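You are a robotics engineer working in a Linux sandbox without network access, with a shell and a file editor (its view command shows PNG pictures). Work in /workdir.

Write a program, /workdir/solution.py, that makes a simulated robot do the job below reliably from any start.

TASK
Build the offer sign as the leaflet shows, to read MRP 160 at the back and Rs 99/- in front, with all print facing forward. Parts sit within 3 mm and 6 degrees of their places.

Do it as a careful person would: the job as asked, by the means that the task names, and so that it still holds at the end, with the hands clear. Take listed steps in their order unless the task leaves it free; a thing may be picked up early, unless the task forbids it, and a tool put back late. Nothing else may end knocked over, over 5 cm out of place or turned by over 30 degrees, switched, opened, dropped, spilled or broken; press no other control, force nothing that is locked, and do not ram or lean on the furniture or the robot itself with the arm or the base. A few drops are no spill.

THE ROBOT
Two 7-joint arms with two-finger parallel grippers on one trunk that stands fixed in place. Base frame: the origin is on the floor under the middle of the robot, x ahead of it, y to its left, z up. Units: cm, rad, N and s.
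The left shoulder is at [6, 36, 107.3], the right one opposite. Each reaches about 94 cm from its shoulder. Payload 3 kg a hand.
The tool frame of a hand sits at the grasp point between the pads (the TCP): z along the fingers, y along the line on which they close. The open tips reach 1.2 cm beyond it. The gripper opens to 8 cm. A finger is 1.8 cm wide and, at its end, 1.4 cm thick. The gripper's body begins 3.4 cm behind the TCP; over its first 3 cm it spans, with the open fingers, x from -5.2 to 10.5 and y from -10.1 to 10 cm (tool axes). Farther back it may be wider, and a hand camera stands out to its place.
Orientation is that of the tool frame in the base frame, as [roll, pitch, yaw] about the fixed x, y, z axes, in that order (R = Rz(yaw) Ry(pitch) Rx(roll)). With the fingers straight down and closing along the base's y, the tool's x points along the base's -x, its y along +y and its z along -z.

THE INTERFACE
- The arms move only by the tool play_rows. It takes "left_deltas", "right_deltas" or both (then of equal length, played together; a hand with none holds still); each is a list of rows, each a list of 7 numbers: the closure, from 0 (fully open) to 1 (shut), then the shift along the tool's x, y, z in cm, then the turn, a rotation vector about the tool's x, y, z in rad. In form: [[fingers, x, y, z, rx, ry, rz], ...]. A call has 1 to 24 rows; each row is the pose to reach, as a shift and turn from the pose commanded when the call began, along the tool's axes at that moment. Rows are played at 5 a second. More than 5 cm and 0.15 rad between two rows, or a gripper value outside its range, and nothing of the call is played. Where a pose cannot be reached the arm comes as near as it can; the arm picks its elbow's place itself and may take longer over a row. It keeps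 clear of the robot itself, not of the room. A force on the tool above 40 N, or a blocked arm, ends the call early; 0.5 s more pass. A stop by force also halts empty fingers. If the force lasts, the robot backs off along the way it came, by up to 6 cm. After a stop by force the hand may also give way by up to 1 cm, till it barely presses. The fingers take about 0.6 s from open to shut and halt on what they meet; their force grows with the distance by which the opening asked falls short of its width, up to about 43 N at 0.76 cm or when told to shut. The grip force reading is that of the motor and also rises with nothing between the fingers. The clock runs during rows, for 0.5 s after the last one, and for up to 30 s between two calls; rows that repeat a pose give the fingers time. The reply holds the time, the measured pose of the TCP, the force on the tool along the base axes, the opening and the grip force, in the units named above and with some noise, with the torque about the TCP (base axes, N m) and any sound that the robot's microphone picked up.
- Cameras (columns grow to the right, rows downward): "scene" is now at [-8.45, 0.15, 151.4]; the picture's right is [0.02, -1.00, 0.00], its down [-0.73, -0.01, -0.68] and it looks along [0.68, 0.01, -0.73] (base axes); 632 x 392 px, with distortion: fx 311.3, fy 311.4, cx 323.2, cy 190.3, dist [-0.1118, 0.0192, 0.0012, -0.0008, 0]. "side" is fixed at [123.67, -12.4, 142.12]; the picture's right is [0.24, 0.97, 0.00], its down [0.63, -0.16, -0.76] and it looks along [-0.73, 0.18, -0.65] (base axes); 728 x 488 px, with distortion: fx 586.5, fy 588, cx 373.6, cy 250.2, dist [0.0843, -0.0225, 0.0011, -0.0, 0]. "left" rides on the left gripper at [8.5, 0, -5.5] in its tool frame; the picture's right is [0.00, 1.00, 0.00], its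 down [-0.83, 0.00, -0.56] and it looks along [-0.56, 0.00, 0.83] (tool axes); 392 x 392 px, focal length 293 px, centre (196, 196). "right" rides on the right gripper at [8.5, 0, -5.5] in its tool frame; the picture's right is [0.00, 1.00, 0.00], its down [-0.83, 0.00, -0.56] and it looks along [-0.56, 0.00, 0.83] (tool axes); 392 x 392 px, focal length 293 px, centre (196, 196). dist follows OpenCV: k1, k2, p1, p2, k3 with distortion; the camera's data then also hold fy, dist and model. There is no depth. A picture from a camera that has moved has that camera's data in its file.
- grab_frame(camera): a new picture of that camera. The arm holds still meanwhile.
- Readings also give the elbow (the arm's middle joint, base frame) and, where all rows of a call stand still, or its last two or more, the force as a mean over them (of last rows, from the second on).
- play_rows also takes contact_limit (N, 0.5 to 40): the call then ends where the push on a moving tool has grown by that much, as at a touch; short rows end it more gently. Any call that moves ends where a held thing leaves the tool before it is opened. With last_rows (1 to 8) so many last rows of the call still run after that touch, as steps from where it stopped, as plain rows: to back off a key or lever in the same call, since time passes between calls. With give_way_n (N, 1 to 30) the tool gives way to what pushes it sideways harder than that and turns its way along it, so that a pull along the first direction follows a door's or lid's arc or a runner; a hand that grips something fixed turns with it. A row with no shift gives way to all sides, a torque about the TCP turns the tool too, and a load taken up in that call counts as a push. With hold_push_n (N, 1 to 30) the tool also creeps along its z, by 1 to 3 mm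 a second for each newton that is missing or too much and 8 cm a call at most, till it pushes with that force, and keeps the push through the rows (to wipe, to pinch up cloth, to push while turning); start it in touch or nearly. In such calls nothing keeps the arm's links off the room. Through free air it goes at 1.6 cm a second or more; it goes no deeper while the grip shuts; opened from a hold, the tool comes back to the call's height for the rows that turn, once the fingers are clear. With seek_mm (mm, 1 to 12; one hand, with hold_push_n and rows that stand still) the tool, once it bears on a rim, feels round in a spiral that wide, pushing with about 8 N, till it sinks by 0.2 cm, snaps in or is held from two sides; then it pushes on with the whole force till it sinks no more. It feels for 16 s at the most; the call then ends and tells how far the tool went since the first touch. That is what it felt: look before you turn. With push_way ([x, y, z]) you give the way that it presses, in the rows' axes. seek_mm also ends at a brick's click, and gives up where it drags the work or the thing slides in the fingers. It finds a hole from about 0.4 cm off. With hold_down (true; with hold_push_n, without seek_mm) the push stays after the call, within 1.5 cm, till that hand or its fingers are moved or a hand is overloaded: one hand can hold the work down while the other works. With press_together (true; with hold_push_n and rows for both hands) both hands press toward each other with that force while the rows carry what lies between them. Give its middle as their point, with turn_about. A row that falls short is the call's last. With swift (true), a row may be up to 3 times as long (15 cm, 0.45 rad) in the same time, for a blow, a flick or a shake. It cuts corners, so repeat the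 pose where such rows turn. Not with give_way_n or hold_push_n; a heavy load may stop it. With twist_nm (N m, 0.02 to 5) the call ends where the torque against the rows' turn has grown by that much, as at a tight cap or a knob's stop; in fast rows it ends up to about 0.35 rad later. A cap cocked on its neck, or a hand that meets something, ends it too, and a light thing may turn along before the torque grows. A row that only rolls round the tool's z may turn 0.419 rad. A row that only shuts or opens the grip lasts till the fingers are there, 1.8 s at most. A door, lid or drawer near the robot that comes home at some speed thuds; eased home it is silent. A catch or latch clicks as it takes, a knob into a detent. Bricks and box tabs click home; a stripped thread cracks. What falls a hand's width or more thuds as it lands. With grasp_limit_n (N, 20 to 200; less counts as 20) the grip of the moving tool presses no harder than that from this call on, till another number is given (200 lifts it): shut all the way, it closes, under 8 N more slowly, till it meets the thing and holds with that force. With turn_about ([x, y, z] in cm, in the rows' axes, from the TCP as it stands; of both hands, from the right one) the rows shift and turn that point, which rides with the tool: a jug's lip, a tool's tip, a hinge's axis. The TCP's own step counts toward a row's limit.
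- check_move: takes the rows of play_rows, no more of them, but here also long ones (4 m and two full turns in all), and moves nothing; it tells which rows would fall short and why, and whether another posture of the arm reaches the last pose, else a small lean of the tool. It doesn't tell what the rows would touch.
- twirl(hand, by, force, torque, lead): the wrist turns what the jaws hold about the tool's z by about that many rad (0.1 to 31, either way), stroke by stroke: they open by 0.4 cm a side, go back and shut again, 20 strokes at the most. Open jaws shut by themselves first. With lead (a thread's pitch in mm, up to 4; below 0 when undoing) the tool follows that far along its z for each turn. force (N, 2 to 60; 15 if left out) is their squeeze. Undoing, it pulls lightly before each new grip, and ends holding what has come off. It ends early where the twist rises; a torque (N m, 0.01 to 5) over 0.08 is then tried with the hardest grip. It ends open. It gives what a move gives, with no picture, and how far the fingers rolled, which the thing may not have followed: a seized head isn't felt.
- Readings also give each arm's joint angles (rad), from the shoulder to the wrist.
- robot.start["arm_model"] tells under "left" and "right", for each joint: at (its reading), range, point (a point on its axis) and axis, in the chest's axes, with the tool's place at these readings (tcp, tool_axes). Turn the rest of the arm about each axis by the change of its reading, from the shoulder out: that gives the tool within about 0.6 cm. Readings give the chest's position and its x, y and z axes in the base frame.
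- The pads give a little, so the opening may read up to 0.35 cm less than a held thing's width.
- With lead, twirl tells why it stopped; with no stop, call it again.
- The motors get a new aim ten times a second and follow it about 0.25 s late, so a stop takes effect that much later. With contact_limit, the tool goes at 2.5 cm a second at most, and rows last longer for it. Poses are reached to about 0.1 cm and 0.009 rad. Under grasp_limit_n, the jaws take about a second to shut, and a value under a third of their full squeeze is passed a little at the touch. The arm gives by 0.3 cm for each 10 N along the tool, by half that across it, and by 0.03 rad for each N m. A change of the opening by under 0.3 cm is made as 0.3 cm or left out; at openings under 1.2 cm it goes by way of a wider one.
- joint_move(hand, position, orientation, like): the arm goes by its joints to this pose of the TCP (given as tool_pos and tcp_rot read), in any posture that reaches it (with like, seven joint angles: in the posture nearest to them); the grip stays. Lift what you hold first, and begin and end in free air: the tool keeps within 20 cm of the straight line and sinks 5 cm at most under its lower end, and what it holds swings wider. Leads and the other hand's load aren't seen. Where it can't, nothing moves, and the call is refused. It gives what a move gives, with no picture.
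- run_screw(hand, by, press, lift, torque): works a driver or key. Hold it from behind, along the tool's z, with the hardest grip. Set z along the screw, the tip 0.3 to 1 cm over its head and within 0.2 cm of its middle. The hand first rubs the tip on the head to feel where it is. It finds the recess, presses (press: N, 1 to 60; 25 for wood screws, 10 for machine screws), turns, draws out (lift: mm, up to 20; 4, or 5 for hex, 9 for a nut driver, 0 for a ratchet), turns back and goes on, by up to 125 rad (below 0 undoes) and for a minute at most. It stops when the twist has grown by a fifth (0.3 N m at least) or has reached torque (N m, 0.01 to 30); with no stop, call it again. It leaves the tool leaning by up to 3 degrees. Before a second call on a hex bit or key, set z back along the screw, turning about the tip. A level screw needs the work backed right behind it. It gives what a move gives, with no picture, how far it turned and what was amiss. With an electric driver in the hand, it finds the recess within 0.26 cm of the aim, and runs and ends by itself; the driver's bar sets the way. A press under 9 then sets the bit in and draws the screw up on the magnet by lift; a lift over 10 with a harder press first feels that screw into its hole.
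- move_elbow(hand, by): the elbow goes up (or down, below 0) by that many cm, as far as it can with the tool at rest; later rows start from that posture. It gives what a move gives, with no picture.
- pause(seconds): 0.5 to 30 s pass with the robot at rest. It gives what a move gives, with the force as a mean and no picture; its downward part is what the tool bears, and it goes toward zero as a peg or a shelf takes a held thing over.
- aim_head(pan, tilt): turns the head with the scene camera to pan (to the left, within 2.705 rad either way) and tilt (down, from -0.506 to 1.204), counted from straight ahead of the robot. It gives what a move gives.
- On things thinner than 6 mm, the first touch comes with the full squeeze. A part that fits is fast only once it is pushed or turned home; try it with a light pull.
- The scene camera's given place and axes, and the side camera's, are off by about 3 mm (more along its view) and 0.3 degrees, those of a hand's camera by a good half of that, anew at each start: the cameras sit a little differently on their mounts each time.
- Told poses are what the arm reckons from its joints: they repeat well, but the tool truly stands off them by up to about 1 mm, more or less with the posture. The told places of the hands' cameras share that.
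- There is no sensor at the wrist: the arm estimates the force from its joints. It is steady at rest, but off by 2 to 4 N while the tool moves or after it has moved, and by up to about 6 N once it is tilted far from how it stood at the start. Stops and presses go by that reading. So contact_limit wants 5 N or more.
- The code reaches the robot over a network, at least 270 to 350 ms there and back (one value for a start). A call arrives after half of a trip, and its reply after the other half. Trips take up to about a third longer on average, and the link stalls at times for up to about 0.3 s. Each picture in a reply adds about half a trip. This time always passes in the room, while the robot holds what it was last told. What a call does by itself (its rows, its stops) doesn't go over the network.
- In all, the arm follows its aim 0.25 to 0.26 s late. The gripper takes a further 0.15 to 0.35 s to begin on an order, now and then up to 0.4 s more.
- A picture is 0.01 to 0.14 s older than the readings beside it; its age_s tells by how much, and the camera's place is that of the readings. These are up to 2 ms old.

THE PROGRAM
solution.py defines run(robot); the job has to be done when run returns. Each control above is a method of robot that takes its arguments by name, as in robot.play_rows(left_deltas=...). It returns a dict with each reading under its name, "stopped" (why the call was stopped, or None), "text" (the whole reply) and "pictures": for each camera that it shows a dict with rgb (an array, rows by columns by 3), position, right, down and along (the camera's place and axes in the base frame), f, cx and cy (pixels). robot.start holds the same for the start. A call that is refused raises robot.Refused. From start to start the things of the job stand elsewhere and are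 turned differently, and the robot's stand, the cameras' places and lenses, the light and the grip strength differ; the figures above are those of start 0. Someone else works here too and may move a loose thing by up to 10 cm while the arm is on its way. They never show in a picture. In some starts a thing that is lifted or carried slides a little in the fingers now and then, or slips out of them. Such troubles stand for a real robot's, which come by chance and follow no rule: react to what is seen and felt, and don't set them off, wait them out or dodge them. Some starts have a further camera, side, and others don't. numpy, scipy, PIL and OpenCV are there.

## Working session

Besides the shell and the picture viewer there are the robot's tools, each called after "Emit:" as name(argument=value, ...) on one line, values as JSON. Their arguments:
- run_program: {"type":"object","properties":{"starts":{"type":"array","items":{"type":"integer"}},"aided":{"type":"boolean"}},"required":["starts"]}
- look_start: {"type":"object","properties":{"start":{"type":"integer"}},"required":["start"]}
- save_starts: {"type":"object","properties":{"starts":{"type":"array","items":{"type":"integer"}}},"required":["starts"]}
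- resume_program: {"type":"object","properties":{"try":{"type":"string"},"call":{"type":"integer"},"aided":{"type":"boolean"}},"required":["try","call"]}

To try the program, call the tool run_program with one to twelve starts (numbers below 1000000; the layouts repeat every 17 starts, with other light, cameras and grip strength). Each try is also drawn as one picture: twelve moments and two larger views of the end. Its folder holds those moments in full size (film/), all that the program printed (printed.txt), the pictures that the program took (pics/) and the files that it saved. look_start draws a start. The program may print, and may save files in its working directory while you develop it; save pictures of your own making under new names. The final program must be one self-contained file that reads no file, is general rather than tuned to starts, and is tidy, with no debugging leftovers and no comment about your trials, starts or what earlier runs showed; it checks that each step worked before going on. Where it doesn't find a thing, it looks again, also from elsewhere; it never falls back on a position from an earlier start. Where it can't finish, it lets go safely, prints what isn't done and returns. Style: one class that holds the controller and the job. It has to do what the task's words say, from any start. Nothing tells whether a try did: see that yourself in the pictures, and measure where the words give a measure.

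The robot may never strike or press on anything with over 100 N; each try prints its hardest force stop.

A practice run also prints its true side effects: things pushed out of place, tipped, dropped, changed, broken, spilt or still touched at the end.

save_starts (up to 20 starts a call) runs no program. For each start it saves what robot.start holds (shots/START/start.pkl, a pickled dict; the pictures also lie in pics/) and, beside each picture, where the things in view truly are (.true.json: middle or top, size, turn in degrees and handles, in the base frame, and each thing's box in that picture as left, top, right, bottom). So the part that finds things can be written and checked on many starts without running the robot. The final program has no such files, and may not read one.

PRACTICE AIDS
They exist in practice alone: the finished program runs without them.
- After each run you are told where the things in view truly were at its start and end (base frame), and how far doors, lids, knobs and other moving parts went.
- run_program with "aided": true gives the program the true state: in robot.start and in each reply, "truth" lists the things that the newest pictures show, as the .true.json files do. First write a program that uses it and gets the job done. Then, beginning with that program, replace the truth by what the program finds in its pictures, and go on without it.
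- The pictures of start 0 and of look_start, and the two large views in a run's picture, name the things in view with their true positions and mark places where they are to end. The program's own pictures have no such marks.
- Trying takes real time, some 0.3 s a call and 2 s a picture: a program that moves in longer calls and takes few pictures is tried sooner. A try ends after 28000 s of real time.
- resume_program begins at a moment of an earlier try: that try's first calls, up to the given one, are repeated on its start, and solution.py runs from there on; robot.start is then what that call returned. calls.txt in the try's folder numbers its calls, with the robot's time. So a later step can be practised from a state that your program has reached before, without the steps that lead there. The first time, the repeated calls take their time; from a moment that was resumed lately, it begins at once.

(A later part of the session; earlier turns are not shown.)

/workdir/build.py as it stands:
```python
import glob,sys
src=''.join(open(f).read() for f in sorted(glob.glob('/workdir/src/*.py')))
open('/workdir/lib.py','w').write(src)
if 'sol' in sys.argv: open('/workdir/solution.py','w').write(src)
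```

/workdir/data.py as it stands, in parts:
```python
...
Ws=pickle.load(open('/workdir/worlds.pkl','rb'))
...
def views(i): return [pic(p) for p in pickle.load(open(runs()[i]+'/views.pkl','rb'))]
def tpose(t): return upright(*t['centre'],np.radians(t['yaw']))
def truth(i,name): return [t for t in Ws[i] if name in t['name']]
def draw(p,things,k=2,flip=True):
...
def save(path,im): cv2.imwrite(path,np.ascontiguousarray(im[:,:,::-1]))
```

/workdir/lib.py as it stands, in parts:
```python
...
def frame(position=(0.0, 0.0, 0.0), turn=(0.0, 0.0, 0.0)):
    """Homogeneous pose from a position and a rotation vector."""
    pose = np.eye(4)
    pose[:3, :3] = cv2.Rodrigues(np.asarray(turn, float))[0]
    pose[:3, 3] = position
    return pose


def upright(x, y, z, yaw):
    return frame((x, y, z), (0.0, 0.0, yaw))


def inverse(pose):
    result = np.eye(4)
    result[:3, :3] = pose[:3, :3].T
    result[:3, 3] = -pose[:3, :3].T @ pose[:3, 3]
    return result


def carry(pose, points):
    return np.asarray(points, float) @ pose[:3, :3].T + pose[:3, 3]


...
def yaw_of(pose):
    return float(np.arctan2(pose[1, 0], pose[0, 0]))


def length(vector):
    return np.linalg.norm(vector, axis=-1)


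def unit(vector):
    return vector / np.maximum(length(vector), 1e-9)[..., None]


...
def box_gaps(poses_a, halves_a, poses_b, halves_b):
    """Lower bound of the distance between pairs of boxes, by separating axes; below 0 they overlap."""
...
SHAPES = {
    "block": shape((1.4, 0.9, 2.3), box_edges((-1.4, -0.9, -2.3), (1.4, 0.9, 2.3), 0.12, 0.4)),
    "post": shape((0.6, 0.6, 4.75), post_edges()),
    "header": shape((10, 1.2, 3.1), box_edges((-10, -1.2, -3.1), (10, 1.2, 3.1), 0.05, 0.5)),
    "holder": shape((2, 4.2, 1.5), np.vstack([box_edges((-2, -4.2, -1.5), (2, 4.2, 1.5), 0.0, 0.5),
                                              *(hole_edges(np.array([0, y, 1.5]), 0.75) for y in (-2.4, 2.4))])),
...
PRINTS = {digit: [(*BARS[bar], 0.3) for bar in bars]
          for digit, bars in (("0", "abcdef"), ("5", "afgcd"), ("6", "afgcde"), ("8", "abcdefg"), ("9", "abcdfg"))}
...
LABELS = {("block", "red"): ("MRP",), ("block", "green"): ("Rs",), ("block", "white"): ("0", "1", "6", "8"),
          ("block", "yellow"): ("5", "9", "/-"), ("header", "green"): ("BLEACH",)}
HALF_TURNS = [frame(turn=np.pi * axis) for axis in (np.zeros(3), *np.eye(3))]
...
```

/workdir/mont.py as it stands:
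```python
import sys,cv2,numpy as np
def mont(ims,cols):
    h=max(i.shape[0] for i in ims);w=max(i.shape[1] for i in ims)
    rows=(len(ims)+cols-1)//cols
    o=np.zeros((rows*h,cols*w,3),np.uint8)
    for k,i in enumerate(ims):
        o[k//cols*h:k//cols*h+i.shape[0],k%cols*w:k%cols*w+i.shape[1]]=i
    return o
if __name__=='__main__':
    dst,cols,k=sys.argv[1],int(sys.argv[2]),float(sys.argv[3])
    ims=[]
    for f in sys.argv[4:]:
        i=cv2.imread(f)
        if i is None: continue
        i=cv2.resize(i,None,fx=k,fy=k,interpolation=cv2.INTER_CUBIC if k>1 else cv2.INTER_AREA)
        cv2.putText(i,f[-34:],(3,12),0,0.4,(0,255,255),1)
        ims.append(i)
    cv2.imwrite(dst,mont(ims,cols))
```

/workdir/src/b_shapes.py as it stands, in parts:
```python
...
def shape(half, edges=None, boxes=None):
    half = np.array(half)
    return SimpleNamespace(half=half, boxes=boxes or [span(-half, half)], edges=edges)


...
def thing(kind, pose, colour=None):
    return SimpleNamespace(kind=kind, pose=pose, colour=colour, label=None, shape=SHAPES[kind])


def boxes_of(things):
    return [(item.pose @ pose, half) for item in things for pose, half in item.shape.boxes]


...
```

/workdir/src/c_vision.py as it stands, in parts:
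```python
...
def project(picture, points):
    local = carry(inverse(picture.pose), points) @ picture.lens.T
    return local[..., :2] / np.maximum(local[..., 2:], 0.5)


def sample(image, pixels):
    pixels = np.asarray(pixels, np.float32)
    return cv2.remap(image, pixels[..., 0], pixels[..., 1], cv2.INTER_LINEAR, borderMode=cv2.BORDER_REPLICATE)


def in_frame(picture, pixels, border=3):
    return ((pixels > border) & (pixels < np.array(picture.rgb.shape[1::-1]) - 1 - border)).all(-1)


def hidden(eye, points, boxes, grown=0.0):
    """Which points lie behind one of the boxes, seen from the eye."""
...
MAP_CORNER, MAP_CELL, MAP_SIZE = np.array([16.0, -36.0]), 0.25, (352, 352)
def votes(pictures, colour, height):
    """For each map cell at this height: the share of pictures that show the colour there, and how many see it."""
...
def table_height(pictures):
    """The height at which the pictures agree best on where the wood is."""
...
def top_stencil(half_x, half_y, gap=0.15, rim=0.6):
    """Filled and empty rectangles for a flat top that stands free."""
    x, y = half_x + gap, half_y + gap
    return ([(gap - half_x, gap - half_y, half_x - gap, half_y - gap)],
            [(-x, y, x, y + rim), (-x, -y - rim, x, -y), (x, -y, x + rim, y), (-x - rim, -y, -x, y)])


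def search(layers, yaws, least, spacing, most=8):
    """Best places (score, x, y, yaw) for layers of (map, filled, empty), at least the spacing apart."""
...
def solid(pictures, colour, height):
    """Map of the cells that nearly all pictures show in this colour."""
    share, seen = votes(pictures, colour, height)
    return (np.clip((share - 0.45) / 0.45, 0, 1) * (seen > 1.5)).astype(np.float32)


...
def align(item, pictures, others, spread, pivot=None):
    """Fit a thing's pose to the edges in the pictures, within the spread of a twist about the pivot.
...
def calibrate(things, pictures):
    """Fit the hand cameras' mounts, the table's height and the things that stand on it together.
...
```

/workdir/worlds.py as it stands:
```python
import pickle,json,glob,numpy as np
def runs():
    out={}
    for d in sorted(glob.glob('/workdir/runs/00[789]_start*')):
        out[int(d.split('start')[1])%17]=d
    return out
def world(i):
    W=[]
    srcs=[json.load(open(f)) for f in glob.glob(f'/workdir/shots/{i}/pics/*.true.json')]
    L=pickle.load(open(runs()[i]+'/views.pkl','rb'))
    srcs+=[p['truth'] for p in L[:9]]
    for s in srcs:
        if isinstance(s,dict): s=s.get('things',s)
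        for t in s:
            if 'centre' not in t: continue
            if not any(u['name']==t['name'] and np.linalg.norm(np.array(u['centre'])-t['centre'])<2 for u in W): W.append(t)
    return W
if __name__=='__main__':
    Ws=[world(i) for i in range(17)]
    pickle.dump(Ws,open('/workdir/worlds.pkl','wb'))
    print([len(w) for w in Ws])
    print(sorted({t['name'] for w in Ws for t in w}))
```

View /workdir/v/a.png

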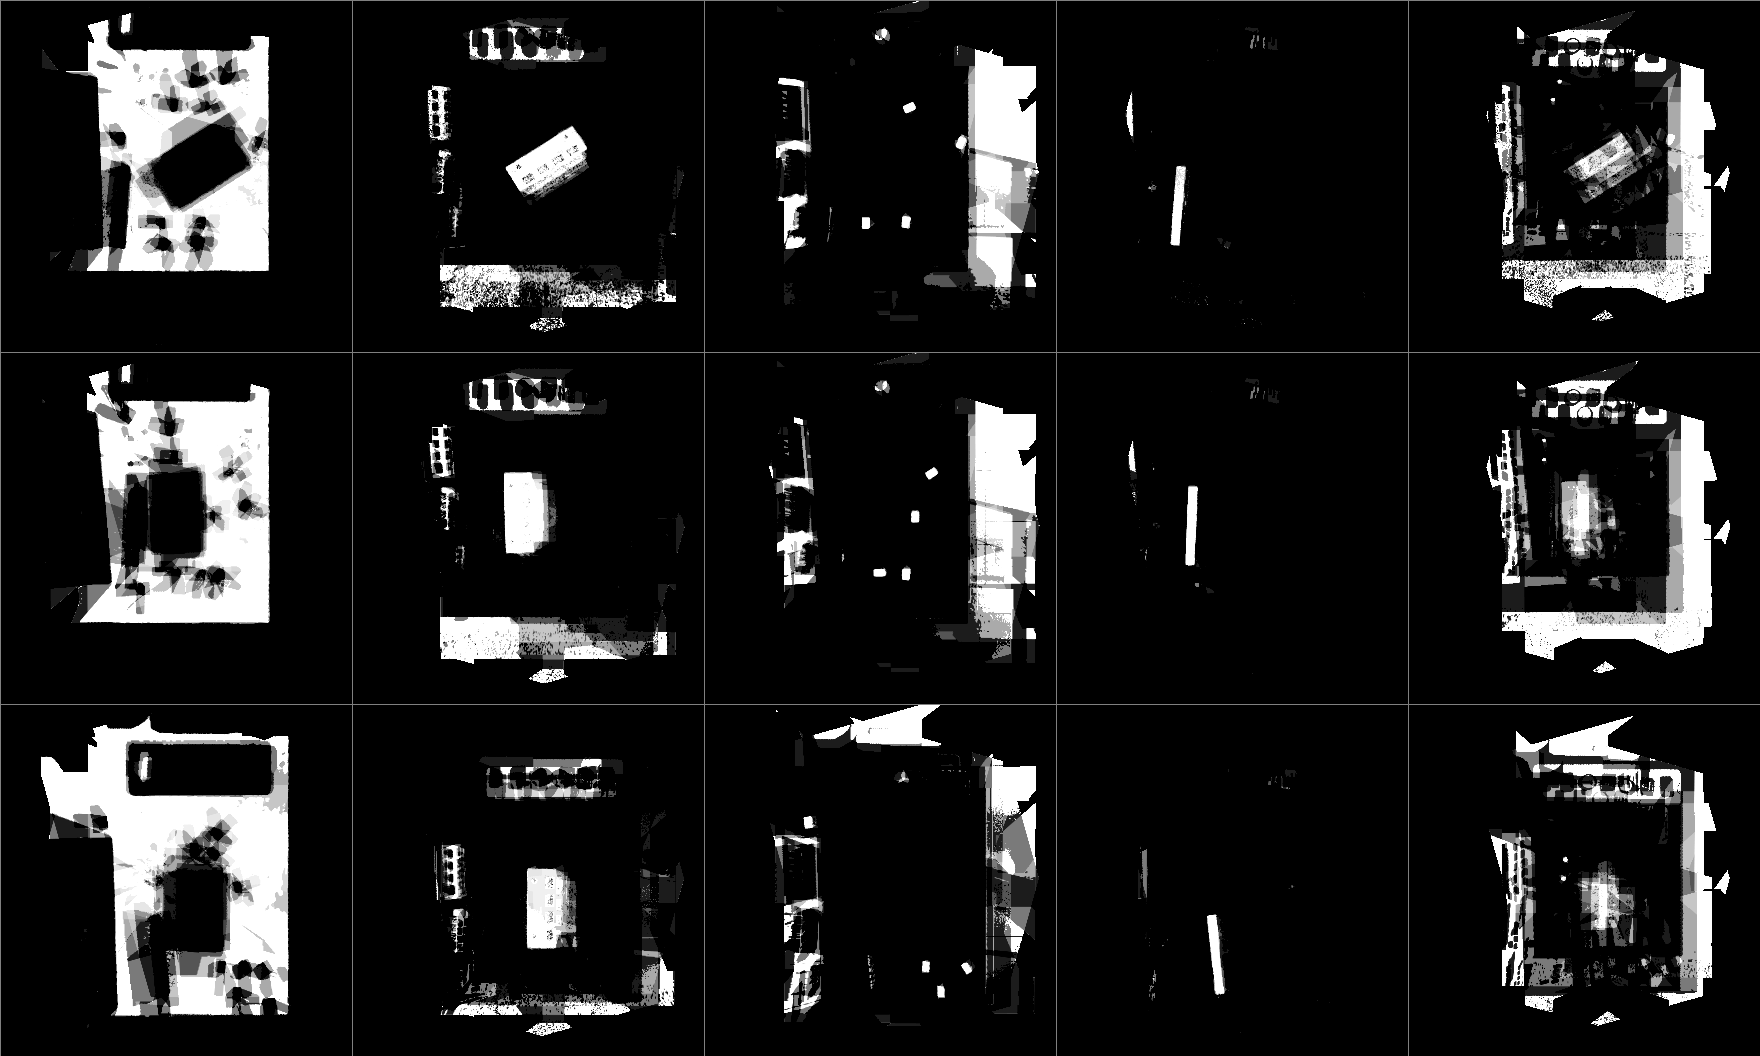

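```bash
cd /workdir && cat >> src/c_vision.py <<'E'


def cells_of(points):
    return (np.asarray(points)[..., :2] - MAP_CORNER) / MAP_CELL


def map_value(plane, points):
    return ndimage.map_coordinates(plane, np.atleast_2d(cells_of(points)).T[::-1], order=0)


def table_maps(pictures, table):
    """How far each cell lies inside the table's outline, and from anything that is not bare wood."""
    share, seen = votes(pictures, "wood", table)
    bare = cv2.morphologyEx(((share > 0.3) & (seen > 0.9)).astype(np.uint8), cv2.MORPH_OPEN, np.ones((7, 7)))
    sure = cv2.morphologyEx(((share > 0.7) & (seen > 1.5)).astype(np.uint8), cv2.MORPH_OPEN, np.ones((7, 7)))
    top = np.zeros_like(bare)
    if sure.any():
        cv2.fillConvexPoly(top, cv2.convexHull(cv2.findNonZero(sure)), 1)
    return [ndimage.distance_transform_edt(np.pad(plane, 1))[1:-1, 1:-1] * MAP_CELL for plane in (top, bare & top)]


def gap_between(first, second):
    """Least gap between two lists of boxes."""
    pairs = [(*a, *b) for a in first for b in second]
    return box_gaps(*(np.array(column) for column in zip(*pairs))).min() if pairs else np.inf


def find_base(pictures, table):
    upper = [[(x1, y1 + 2.375, x2, y2 + 2.375) for x1, y1, x2, y2 in part] for part in top_stencil(10, 3.525, 0.4, 1.2)]
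    layers = [(solid(pictures, "slate", table + 5.8), *upper),
              (solid(pictures, "slate", table + 2.0), *top_stencil(10, 5.9, 0.4, 1.2))]
    fits = []
    for _, x, y, yaw in search(layers, np.radians(np.arange(0, 360, 5)), 0.3, 8.0, 2):
        for turn in (0, np.pi):
            base = thing("base", upright(x, y, table + 2.9, yaw + turn))
            fits.append((align(base, pictures, [], (0.5, 0.5, 0.8, 0.002, 0.002, 0.04)), base))
    quality, base = max(fits, key=lambda fit: fit[0], default=(0, None))
    return base if quality > 0.3 else None


def find_leaflet(pictures, table):
    layers = []
    for height in (1.5, 6.0):
        share, seen = votes(pictures, "wood", table + height)
        foot = height * 19.3 / 26.5
        layers.append((((1 - share) * (seen > 0.5)).astype(np.float32), [(-20.5, foot + 0.3, 20.5, foot + 3)],
                       [(-20.5, foot - 2.5, 20.5, foot - 0.5)] * 2
                       + [(-23.5, foot, -21.5, foot + 3), (21.5, foot, 23.5, foot + 3)]))
    for _, x, y, yaw in search(layers, np.radians(np.arange(0, 360, 3)), 0.45, 10.0, 1):
        return thing("leaflet", upright(x, y, table + 13.25, yaw) @ frame((0, 9.65, 0)))
    return None


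def find_parts(pictures, kind, colour, rests, floors, inside, known, least=0.35):
    """Parts of one kind and colour that rest in one of these attitudes on one of these heights, best first."""
    places = []
    for rest, floor in itertools.product(rests, floors):
        half = np.abs(rest[:3, :3]) @ SHAPES[kind].half
        layer = (solid(pictures, colour, floor + 2 * half[2]) * (inside > 0), *top_stencil(*half[:2]))
        yaws = np.arange(0, np.pi, 0.25 / half[:2].max()) if half[0] != half[1] else [0.0]
        places += [(score, upright(x, y, floor + half[2], yaw) @ rest)
                   for score, x, y, yaw in search([layer], yaws, least, 1.5 * half[:2].min(), 12)]
    found = []
    for score, pose in sorted(places, key=lambda place: -place[0]):
        part = thing(kind, pose, colour)
        if gap_between(boxes_of([part]), boxes_of(known + found)) < -0.4:
            continue
        spread = (0.2, 0.2, 0.05, 0.002, 0.002, 0.25 / part.shape.half[:2].max())
        part.quality = align(part, pictures, boxes_of(known + found), spread)
        part.score = score
        found += [part] if part.quality > 0.0 else []
    return found


def print_template(label, x, z):
    """Ink of a print on a grid over the face."""
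    ink = np.zeros(x.shape, np.float32)
    for x1, z1, x2, z2, width in PRINTS[label]:
        size = np.hypot(x2 - x1, z2 - z1)
        along = ((x - x1) * (x2 - x1) + (z - z1) * (z2 - z1)) / size
        across = ((x - x1) * (z2 - z1) - (z - z1) * (x2 - x1)) / size
        ink[(np.abs(across) < width / 2) & (np.abs(along - size / 2) < (size + width) / 2)] = 1
    return ink


def print_evidence(part, picture, others):
    """How well each (half turn, label) explains the face that this picture shows, and how well it shows."""
    labels, half = LABELS[part.kind, part.colour], part.shape.half
    x, z = np.meshgrid(np.arange(0.25 - half[0], half[0] - 0.22, 0.05), np.arange(0.3 - half[2], half[2] - 0.27, 0.05))
    face = np.stack([x, np.full(x.shape, -half[1]), z], -1)
    fits, clarity = np.zeros((len(HALF_TURNS), len(labels))), np.zeros(len(HALF_TURNS))
    for index, turn in enumerate(HALF_TURNS):
        pose = part.pose @ turn
        if unit(carry(inverse(pose), picture.pose[:3, 3]) + (0, half[1], 0))[1] > -0.2:
            continue
        points = carry(pose, face)
        pixels = project(picture, points)
        shown = in_frame(picture, pixels) & ~hidden(picture.pose[:3, 3], points, others + picture.fingers, 0.1)
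        if shown.mean() < (0.7 if part.kind == "block" else 0.4):
            continue
        across, down = (np.median((np.diff(pixels, axis=axis) / 0.05).reshape(-1, 2), 0) for axis in (1, 0))
        area = abs(across[0] * down[1] - across[1] * down[0])
        sharp_x, sharp_z = area / length(down), area / length(across)
        level = sample(picture.rgb[..., 1], pixels)[shown]
        plane = np.linalg.qr(np.column_stack([np.ones(len(level)), x[shown], z[shown], z[shown] ** 2]))[0]
        ink = (level - plane @ (plane.T @ level)) / (level.mean() + 15) * (1 if part.colour in ("red", "green") else -1)
        for column, label in enumerate(labels):
            blurred = cv2.GaussianBlur(print_template(label, x, z), (0, 0), 18 / sharp_x, sigmaY=18 / sharp_z)
            models = np.array([ndimage.shift(blurred, shift, order=0)[shown]
                               for shift in itertools.product((-3, 0, 3), (-2, 0, 2))])
            models = unit(models - models @ plane @ plane.T)
            fits[index, column] = (models @ ink).max() / np.sqrt(ink @ ink + 0.05 ** 2 * len(ink))
        clarity[index] = min(sharp_x, sharp_z) * shown.mean()
    return fits, clarity
E
python3 build.py && cat > t2.py <<'E'
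from data import *
from mont import mont
import time,sys
out={}
for i in range(17):
    V=views(i); P=V[1:9]; t0=time.time()
    h=table_height(P); base=find_base(P,h)
    h=base.pose[2,3]-2.9
    m,rise=calibrate([base],P); h+=rise
    inside,room=table_maps(P,h)
    leaf=find_leaflet(V[:9],h); t=truth(i,'leaflet')[0]
    print(i,'table %.2f'%h,'base',base.pose[:3,3]-truth(i,'base')[0]['centre'],'leaf',leaf and (leaf.pose[:2,3]-t['centre'][:2],round(np.degrees(yaw_of(leaf.pose))-t['yaw'])),'t %.1f'%(time.time()-t0))
    known=[base]+([leaf] if leaf else [])
    for kind,col,floor in(('header','green',0),('post','grey',.6),('block','red',0),('block','green',0),('block','yellow',0),('block','white',0)):
        F=find_parts(P,kind,col,[np.eye(4)],[h+floor],inside,known,0.25); s=''
        T=[t for t in Ws[i] if kind in t['name'] and (kind!='block' or col in t['name']) and 'holder' not in t['name']]; n=0
        for f in F:
            d=[length(f.pose[:2,3]-t['centre'][:2]) for t in T]; k=np.argmin(d)
            ok=d[k]<0.6; n+=ok
            s+=' %s%.2f/%.2f'%('' if ok else 'X(%d,%d)'%tuple(f.pose[:2,3]),f.score,f.quality)
            if ok:
                known.append(f); f.t=T[k]; e=abs((np.degrees(yaw_of(f.pose))-T[k]['yaw']+90)%180-90)
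                if d[k]>.2 or (e>3 and kind!='post'): s+='[%.2f,%.0f]'%(d[k],e)
        print('   ',kind,col,s,'MISSING' if n<len(T) else '')
    out[i]=(h,m,known,[p.pose for p in P])
pickle.dump(out,open('found.pkl','wb'))
E
time python3 t2.py
```

```text
0 table 74.04 base [ 0.13 -0.07  0.04] leaf (array([-2.99,  4.74]), -161) t 4.8
    header green  0.94/0.86 
    post grey  0.75/0.63 X(90,-1)0.69/0.43 X(90,0)0.68/0.41 0.66/0.67 X(46,27)0.63/0.45 X(47,13)0.63/0.41 X(87,4)0.62/0.28 X(87,10)0.61/0.22 X(90,13)0.60/0.39 X(95,23)0.60/0.41 X(81,27)0.59/0.41 X(94,23)0.58/0.46 
    block red  0.74/0.84 
    block green  0.92/0.75 X(56,28)0.71/0.50 X(70,28)0.46/0.46 
    block yellow  0.93/0.74 0.91/0.80 0.89/0.81[0.05,4] 0.88/0.83 X(95,13)0.65/0.62 X(61,28)0.56/0.52 X(80,28)0.48/0.52 X(73,28)0.47/0.44 X(58,29)0.45/0.57 X(76,28)0.43/0.50 
    block white  0.94/0.77 0.92/0.78 0.91/0.86 X(83,28)0.84/0.41 X(43,28)0.82/0.47 0.76/0.90 X(67,28)0.74/0.39 X(53,28)0.66/0.41 X(95,6)0.63/0.48 
1 table 73.99 base [-0.11 -0.01 -0.01] leaf (array([ 0.09, -1.82]), -1) t 4.2
    header green  0.92/0.95 
    post grey  0.66/0.65 0.65/0.65 X(96,1)0.64/0.12 X(90,-4)0.63/0.20 X(30,14)0.61/0.19 X(26,1)0.60/0.24 X(27,16)0.60/0.15 X(30,-19)0.60/0.28 X(30,-12)0.59/0.28 X(86,-5)0.58/0.55 
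    block red  0.97/0.90 
    block green  0.90/0.86 
    block yellow  0.96/0.91 0.93/0.94 0.92/0.92 0.92/0.98 X(85,8)0.62/0.55 
    block white  0.98/0.92 0.96/0.97 0.95/0.97 0.90/0.92 X(95,22)0.67/0.23 X(94,-3)0.60/0.30 X(73,32)0.57/0.70 X(96,20)0.56/0.09 
2 table 74.12 base [ 0.14 -0.12  0.12] leaf (array([16.14,  6.62]), 166) t 4.5
    header green  0.99/0.96[0.20,0] 
    post grey  X(58,27)0.75/0.30 X(84,27)0.74/0.42 X(37,27)0.68/0.14 X(91,-2)0.67/0.41 X(71,29)0.64/0.36 X(91,0)0.64/0.40 X(88,4)0.63/0.17 X(95,24)0.61/0.36 X(90,13)0.61/0.42 X(61,28)0.60/0.52 X(94,22)0.60/0.35 X(87,10)0.60/0.20 MISSING
    block red  0.94/0.91 
    block green  0.94/0.96 X(60,27)0.56/0.51 
    block yellow  0.96/0.92[0.22,0] 0.95/0.93[0.21,1] 0.93/0.88 X(93,13)0.66/0.40 0.65/0.88[0.23,1] X(96,13)0.63/0.58 X(66,27)0.50/0.63 X(84,28)0.41/0.57 X(77,27)0.39/0.51 X(80,28)0.37/0.40 
    block white  0.98/0.88[0.21,1] 0.95/0.93 0.95/0.86 0.93/0.96 X(86,28)0.71/0.51 X(71,29)0.71/0.49 X(47,26)0.59/0.43 X(47,28)0.57/0.39 X(95,7)0.54/0.43 X(57,29)0.52/0.29 X(70,26)0.52/0.36 X(57,25)0.50/0.44 
3 table 74.18 base [-0.02 -0.14  0.18] leaf (array([-3.77,  4.32]), -160) t 4.4
    header green  0.93/0.88 
    post grey  X(83,27)0.77/0.32 X(90,13)0.76/0.38 X(90,-1)0.73/0.41 0.73/0.67 0.72/0.55[0.26,77] X(95,24)0.63/0.33 X(94,23)0.63/0.37 X(52,27)0.62/0.40 X(61,27)0.61/0.37 X(90,0)0.61/0.39 X(81,28)0.60/0.36 X(87,10)0.59/0.16 
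    block red  0.96/0.85 
    block green  0.98/0.88 X(59,30)0.79/0.41 X(96,0)0.42/0.40 
    block yellow  0.96/0.90 0.95/0.89 0.95/0.88[0.24,1] 0.88/0.89 X(93,13)0.67/0.34 X(61,30)0.66/0.44 X(64,29)0.58/0.57 X(76,28)0.40/0.45 
    block white  0.96/0.90[0.22,1] 0.92/0.87 0.91/0.83 0.87/0.84 X(70,30)0.75/0.35 X(46,31)0.73/0.45 X(85,27)0.62/0.29 X(56,31)0.58/0.37 X(95,6)0.55/0.44 X(69,28)0.50/0.31 
4 table 73.93 base [-0.01  0.01 -0.07] leaf (array([14.21,  9.41]), -174) t 4.5
    header green  0.97/0.93 
    post grey  0.75/0.66 X(83,27)0.75/0.39 X(90,9)0.74/0.48 X(91,-3)0.69/0.38 0.69/0.67 X(90,-5)0.67/0.39 X(95,15)0.66/0.32 X(83,24)0.64/0.39 X(68,29)0.63/0.48 X(78,24)0.62/0.38 X(95,12)0.62/0.34 X(87,7)0.61/0.24 
    block red  0.97/0.93 
    block green  0.89/0.93 X(93,-4)0.64/0.35 X(61,25)0.58/0.49 
    block yellow  0.98/0.92 0.95/0.96 0.88/0.93 0.80/0.90 X(93,9)0.64/0.41 X(67,24)0.49/0.59 X(64,25)0.37/0.59 
    block white  0.96/0.90 0.96/0.93 0.90/0.94 0.87/0.95 X(86,28)0.68/0.43 X(88,23)0.61/0.43 X(52,27)0.59/0.60 X(89,27)0.58/0.42 X(72,25)0.57/0.45 X(48,26)0.57/0.45 X(95,2)0.56/0.46 
5 table 73.93 base [-0.01  0.12 -0.07] leaf (array([15.81, 10.51]), -177) t 4.6
    header green  0.88/0.96 
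    post grey  X(94,23)0.85/0.30 X(90,-1)0.77/0.41 X(83,27)0.72/0.31 X(90,0)0.71/0.39 X(90,13)0.70/0.40 X(50,25)0.67/0.56 X(90,3)0.66/0.34 X(84,24)0.66/0.37 0.65/0.75 0.64/0.59 X(95,16)0.62/0.31 X(46,23)0.61/0.44 
    block red  0.93/0.98 
    block green  0.91/0.97 X(60,24)0.53/0.53 
    block yellow  0.96/0.97 0.95/0.96 0.95/0.97 0.94/0.96 X(95,14)0.66/0.71 X(65,23)0.45/0.64 
    block white  0.98/0.96 0.98/0.91 0.98/0.92 0.97/0.93 X(88,27)0.65/0.32 X(47,24)0.59/0.42 X(71,24)0.58/0.38 X(57,23)0.55/0.49 X(51,25)0.55/0.63 
6 table 73.87 base [-0.13  0.16 -0.13] leaf (array([-3.74,  1.82]), -176) t 4.5
    header green  0.94/0.93[0.27,0] 
    post grey  X(86,3)0.76/0.44 X(86,14)0.75/0.40 X(99,-1)0.74/0.21 0.72/0.67 X(34,27)0.71/0.25 X(86,-1)0.70/0.44 X(91,18)0.64/0.34 0.64/0.73[0.22,66] X(34,25)0.63/0.23 X(96,24)0.62/0.36 X(90,-1)0.59/0.43 X(73,29)0.58/0.26 
    block red  0.91/0.93 
    block green  0.94/0.95 X(52,31)0.58/0.47 X(67,32)0.51/0.52 
    block yellow  0.96/0.93 0.94/0.94 0.92/0.96 0.90/0.95 X(90,14)0.65/0.61 X(89,13)0.64/0.53 X(58,32)0.58/0.56 X(76,33)0.53/0.44 X(69,32)0.50/0.48 X(72,33)0.49/0.57 
    block white  0.95/0.97 0.95/0.95[0.22,0] 0.93/0.96[0.20,1] 0.91/0.92 X(38,31)0.81/0.48 X(48,31)0.80/0.51 X(62,33)0.77/0.45 X(90,7)0.72/0.50 X(100,-1)0.67/0.22 X(99,13)0.65/0.28 X(78,33)0.59/0.47 X(63,30)0.57/0.27 
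7 table 73.97 base [ 0.12  0.01 -0.03] leaf (array([15.96, 11.41]), -177) t 5.3
    header green  0.94/0.95 
    post grey  X(86,24)0.76/0.43 0.74/0.64 0.74/0.58 X(91,9)0.72/0.43 X(95,12)0.70/0.35 X(91,-2)0.66/0.36 X(91,14)0.65/0.38 X(90,-3)0.64/0.37 X(88,7)0.61/0.24 X(69,27)0.60/0.37 X(97,0)0.60/0.38 X(66,27)0.59/0.41 
    block red  0.74/0.92 
    block green  0.78/0.97 X(93,-4)0.58/0.41 X(61,23)0.51/0.57 
    block yellow  0.95/0.98 0.95/0.93 0.93/0.94 0.87/0.96 X(94,8)0.67/0.42 X(66,22)0.40/0.51 X(62,23)0.38/0.53 
    block white  0.97/0.86 0.95/0.91 0.94/0.96 0.94/0.98 X(88,26)0.70/0.47 X(51,24)0.64/0.66 X(87,23)0.60/0.32 X(85,27)0.59/0.38 X(95,2)0.56/0.47 X(71,23)0.55/0.37 X(37,-19)0.55/0.19 X(47,23)0.54/0.44 
8 table 73.77 base [ 0.09  0.03 -0.23] leaf (array([ 0.49, -1.76]), 1) t 5.7
    header green  0.98/0.92 X(68,31)0.37/0.10 
    post grey  X(86,9)0.79/0.52 X(34,26)0.75/0.38 0.72/0.68 0.69/0.64 X(87,0)0.68/0.43 X(100,-5)0.65/0.41 X(89,-8)0.63/0.54 X(90,-4)0.59/0.46 X(87,14)0.59/0.36 
    block red  0.87/0.95 
    block green  0.94/0.97 
    block yellow  0.95/0.93 0.95/0.90 0.90/0.97 0.84/0.95 X(91,9)0.65/0.73 X(89,8)0.63/0.56 
    block white  0.97/0.92 0.96/0.95 0.95/0.98 0.93/0.92 X(101,-4)0.59/0.20 
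9 table 74.09 base [-0.06  0.03  0.09] leaf (array([ 54.95, -26.8 ]), -92) t 4.6
    header green  0.96/0.95 
    post grey  0.79/0.70 0.77/0.66 X(30,-19)0.66/0.42 X(45,26)0.65/0.61 X(26,2)0.63/0.33 X(48,26)0.62/0.71 X(57,25)0.61/0.41 X(34,23)0.60/0.56 X(64,29)0.60/0.46 X(60,25)0.59/0.40 
    block red  0.94/0.89 
    block green  0.92/0.89 
    block yellow  0.94/0.90 0.92/0.91 0.87/0.94 0.65/0.53[0.60,90] X(85,8)0.61/0.54 X(48,24)0.37/0.60 
    block white  0.98/0.92 0.94/0.89 0.93/0.95 0.91/0.89 X(69,33)0.71/0.40 X(52,30)0.61/0.45 X(69,25)0.59/0.48 X(39,25)0.59/0.44 
10 table 73.98 base [-0.01  0.06 -0.02] leaf (array([14.46,  9.61]), -175) t 5.3
    header green  0.95/0.91 
    post grey  X(84,27)0.80/0.29 0.79/0.57[0.22,66] X(90,9)0.78/0.43 0.77/0.58 X(83,25)0.76/0.38 X(95,12)0.69/0.26 X(90,-3)0.66/0.34 X(87,7)0.65/0.21 X(90,0)0.64/0.32 X(48,27)0.63/0.34 X(81,28)0.62/0.28 X(90,14)0.61/0.32 
    block red  0.88/0.94 
    block green  0.92/0.85 X(93,-4)0.65/0.36 X(61,25)0.55/0.48 
    block yellow  0.97/0.87 0.94/0.83 0.91/0.92 0.89/0.88 X(93,9)0.64/0.37 X(67,24)0.46/0.57 X(96,9)0.38/0.49 
    block white  0.96/0.96 0.95/0.85 0.95/0.91 0.92/0.90 X(88,24)0.65/0.32 X(51,26)0.58/0.56 X(48,25)0.57/0.38 X(71,28)0.57/0.44 X(72,25)0.56/0.36 X(48,30)0.54/0.36 
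11 table 73.83 base [-0.04  0.06 -0.17] leaf (array([ 28.57, -58.92]), 15) t 5.3
    header green  0.93/0.85 
    post grey  X(86,9)0.80/0.38 X(49,25)0.74/0.59 0.70/0.68[0.29,83] X(89,-9)0.65/0.31 0.64/0.66 X(100,-3)0.64/0.17 X(65,25)0.64/0.34 X(86,0)0.63/0.32 X(96,24)0.62/0.08 X(90,-4)0.62/0.32 X(61,25)0.60/0.29 X(91,14)0.57/0.25 
    block red  0.95/0.94[0.22,1] 
    block green  0.97/0.89 X(48,24)0.60/0.47 
    block yellow  0.94/0.91 0.91/0.94 0.90/0.87 0.90/0.77 X(89,9)0.68/0.32 X(91,9)0.65/0.50 X(51,24)0.51/0.48 
    block white  0.98/0.87 0.96/0.85 0.96/0.88 0.95/0.88 X(74,25)0.61/0.42 X(99,9)0.61/0.19 X(74,33)0.60/0.43 X(90,2)0.59/0.42 X(58,23)0.58/0.36 X(35,22)0.57/0.49 
12 table 73.88 base [-0.15 -0.06 -0.12] leaf (array([-32.64,  -2.41]), 97) t 5.6
    header green  0.90/0.98 
    post grey  0.75/0.64 0.72/0.57 X(90,-5)0.65/0.31 X(26,2)0.64/0.32 X(35,27)0.63/0.54 X(45,27)0.60/0.54 X(95,23)0.60/0.13 X(96,0)0.59/0.17 X(48,27)0.59/0.68 X(31,-9)0.59/0.30 X(62,28)0.58/0.41 X(82,9)0.58/0.35 
    block red  0.98/0.94 
    block green  0.98/0.93 X(42,26)0.48/0.50 
    block yellow  0.95/0.95 0.93/0.93 0.93/0.90 0.85/0.88 X(85,8)0.65/0.53 X(46,26)0.44/0.57 
    block white  0.95/0.92 0.95/0.96 0.92/0.94 0.86/0.87 X(96,22)0.67/0.20 X(50,30)0.61/0.39 X(94,-3)0.59/0.29 X(53,26)0.57/0.36 X(96,19)0.57/0.10 X(69,25)0.56/0.31 X(97,17)0.56/0.16 
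13 table 73.88 base [-0.04 -0.02 -0.12] leaf (array([ 53.04, -25.96]), -81) t 5.4
    header green  0.96/0.90 
    post grey  0.87/0.55 0.79/0.57 X(87,-5)0.61/0.46 X(31,-19)0.61/0.21 X(93,18)0.59/0.22 X(33,26)0.58/0.47 X(30,-11)0.58/0.12 X(90,-4)0.58/0.21 X(88,14)0.58/0.31 
    block red  0.97/0.92 
    block green  0.90/0.91 X(43,26)0.48/0.57 
    block yellow  0.96/0.87 0.96/0.93 0.94/0.94 0.89/0.89 X(85,8)0.62/0.48 X(46,25)0.44/0.61 
    block white  0.95/0.81 0.91/0.90 0.88/0.86 0.87/0.95 X(47,30)0.67/0.49 X(65,33)0.65/0.34 X(53,22)0.60/0.41 X(51,30)0.59/0.42 
14 table 74.03 base [-0.1  -0.04  0.03] leaf (array([-4.6 ,  3.03]), -165) t 5.2
    header green  0.91/0.89 
    post grey  0.70/0.66[0.23,60] X(90,13)0.68/0.41 X(90,-1)0.65/0.43 X(90,0)0.65/0.35 0.64/0.62 X(94,22)0.63/0.52 X(67,29)0.61/0.30 X(87,4)0.60/0.18 X(79,30)0.60/0.51 X(95,23)0.59/0.26 X(36,27)0.58/0.20 X(90,1)0.58/0.34 
    block red  0.88/0.84 
    block green  0.95/0.89 X(57,31)0.70/0.38 
    block yellow  0.96/0.88 0.95/0.91 0.91/0.85 0.84/0.87 X(93,13)0.67/0.43 X(62,30)0.66/0.50 X(95,13)0.63/0.67 X(59,31)0.57/0.47 X(74,30)0.40/0.51 
    block white  0.94/0.94 0.92/0.89 0.90/0.89 0.83/0.87 X(67,30)0.71/0.40 X(54,31)0.70/0.38 X(83,29)0.70/0.27 X(95,7)0.62/0.45 
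15 table 74.05 base [ 0.06 -0.14  0.05] leaf (array([ 22.67, -69.62]), 16) t 5.8
    header green  0.84/0.90 
    post grey  X(90,6)0.73/0.38 X(90,16)0.68/0.50 X(90,2)0.65/0.46 X(93,16)0.63/0.30 0.63/0.63 X(93,17)0.61/0.37 X(67,28)0.61/0.17 X(87,8)0.60/0.17 X(66,28)0.59/0.21 X(89,-8)0.58/0.11 X(87,4)0.58/0.16 X(42,23)0.58/0.38 MISSING
    block red  0.97/0.93 
    block green  0.94/0.90 
    block yellow  0.96/0.83 0.93/0.90 0.85/0.91 0.81/0.88[0.23,0] X(93,18)0.65/0.47 X(77,34)0.49/0.55 X(74,34)0.39/0.52 
    block white  0.97/0.91 0.96/0.90 0.94/0.93 0.93/0.89 X(95,12)0.74/0.50 X(64,32)0.69/0.32 X(51,30)0.44/0.29 X(79,32)0.43/0.34 
16 table 74.06 base [-0.12 -0.04  0.06] leaf (array([-2.22,  6.97]), -149) t 5.3
    header green  0.94/0.90 
    post grey  X(90,9)0.72/0.48 X(49,27)0.70/0.55 0.68/0.70 0.66/0.60 X(90,-3)0.65/0.42 X(94,12)0.64/0.27 X(66,28)0.60/0.34 X(94,16)0.60/0.44 X(87,1)0.60/0.29 X(81,27)0.59/0.63 X(90,14)0.59/0.38 X(87,6)0.59/0.32 
    block red  0.84/0.91 
    block green  0.95/0.95 X(54,30)0.73/0.54 X(93,-4)0.57/0.37 
    block yellow  0.97/0.93 0.96/0.95 0.96/0.90 0.93/0.92 X(93,9)0.65/0.41 X(60,27)0.42/0.67 X(56,28)0.36/0.56 
    block white  0.96/0.95 0.96/0.94 0.95/0.89 0.92/0.95 X(80,24)0.65/0.58 X(65,27)0.59/0.41 X(51,30)0.58/0.48 X(64,25)0.56/0.46 X(37,-19)0.56/0.17 X(51,28)0.54/0.46 
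real	2m28.388s
user	3m0.666s
sys	0m4.052s
```

```bash
cd /workdir && cat > t3.py <<'E'
from data import *
from mont import mont
ims=[];ms=[]
for i in (0,9,13,15):
    V=views(i); t=truth(i,'leaflet')[0]; leaf=thing('leaflet',tpose(t))
    a=draw(V[0],[leaf],2)[:400,300:700]; ims.append(a); ims.append(draw(V[8],[leaf],1)); 
    s,n=votes(V[:9],'wood',74.3); s0,n0=votes(V[:1],'wood',74.3)
    for s,n in((s,n),(s0,n0)):
        im=np.dstack([s*255,s*255,(n<.5)*128+s*255]).clip(0,255).astype(np.uint8)
        c=cells_of(carry(leaf.pose,np.array([[-1,-1,0],[1,-1,0],[1,1,0],[-1,1,0]])*leaf.shape.half)); cv2.polylines(im,[c.astype(np.int32)],True,(255,0,0))
        ims.append(im.transpose(1,0,2)[::-1,::-1])
save('v/a.png',mont(ims,4))
E
python3 t3.py
```

```text
(no output)
```

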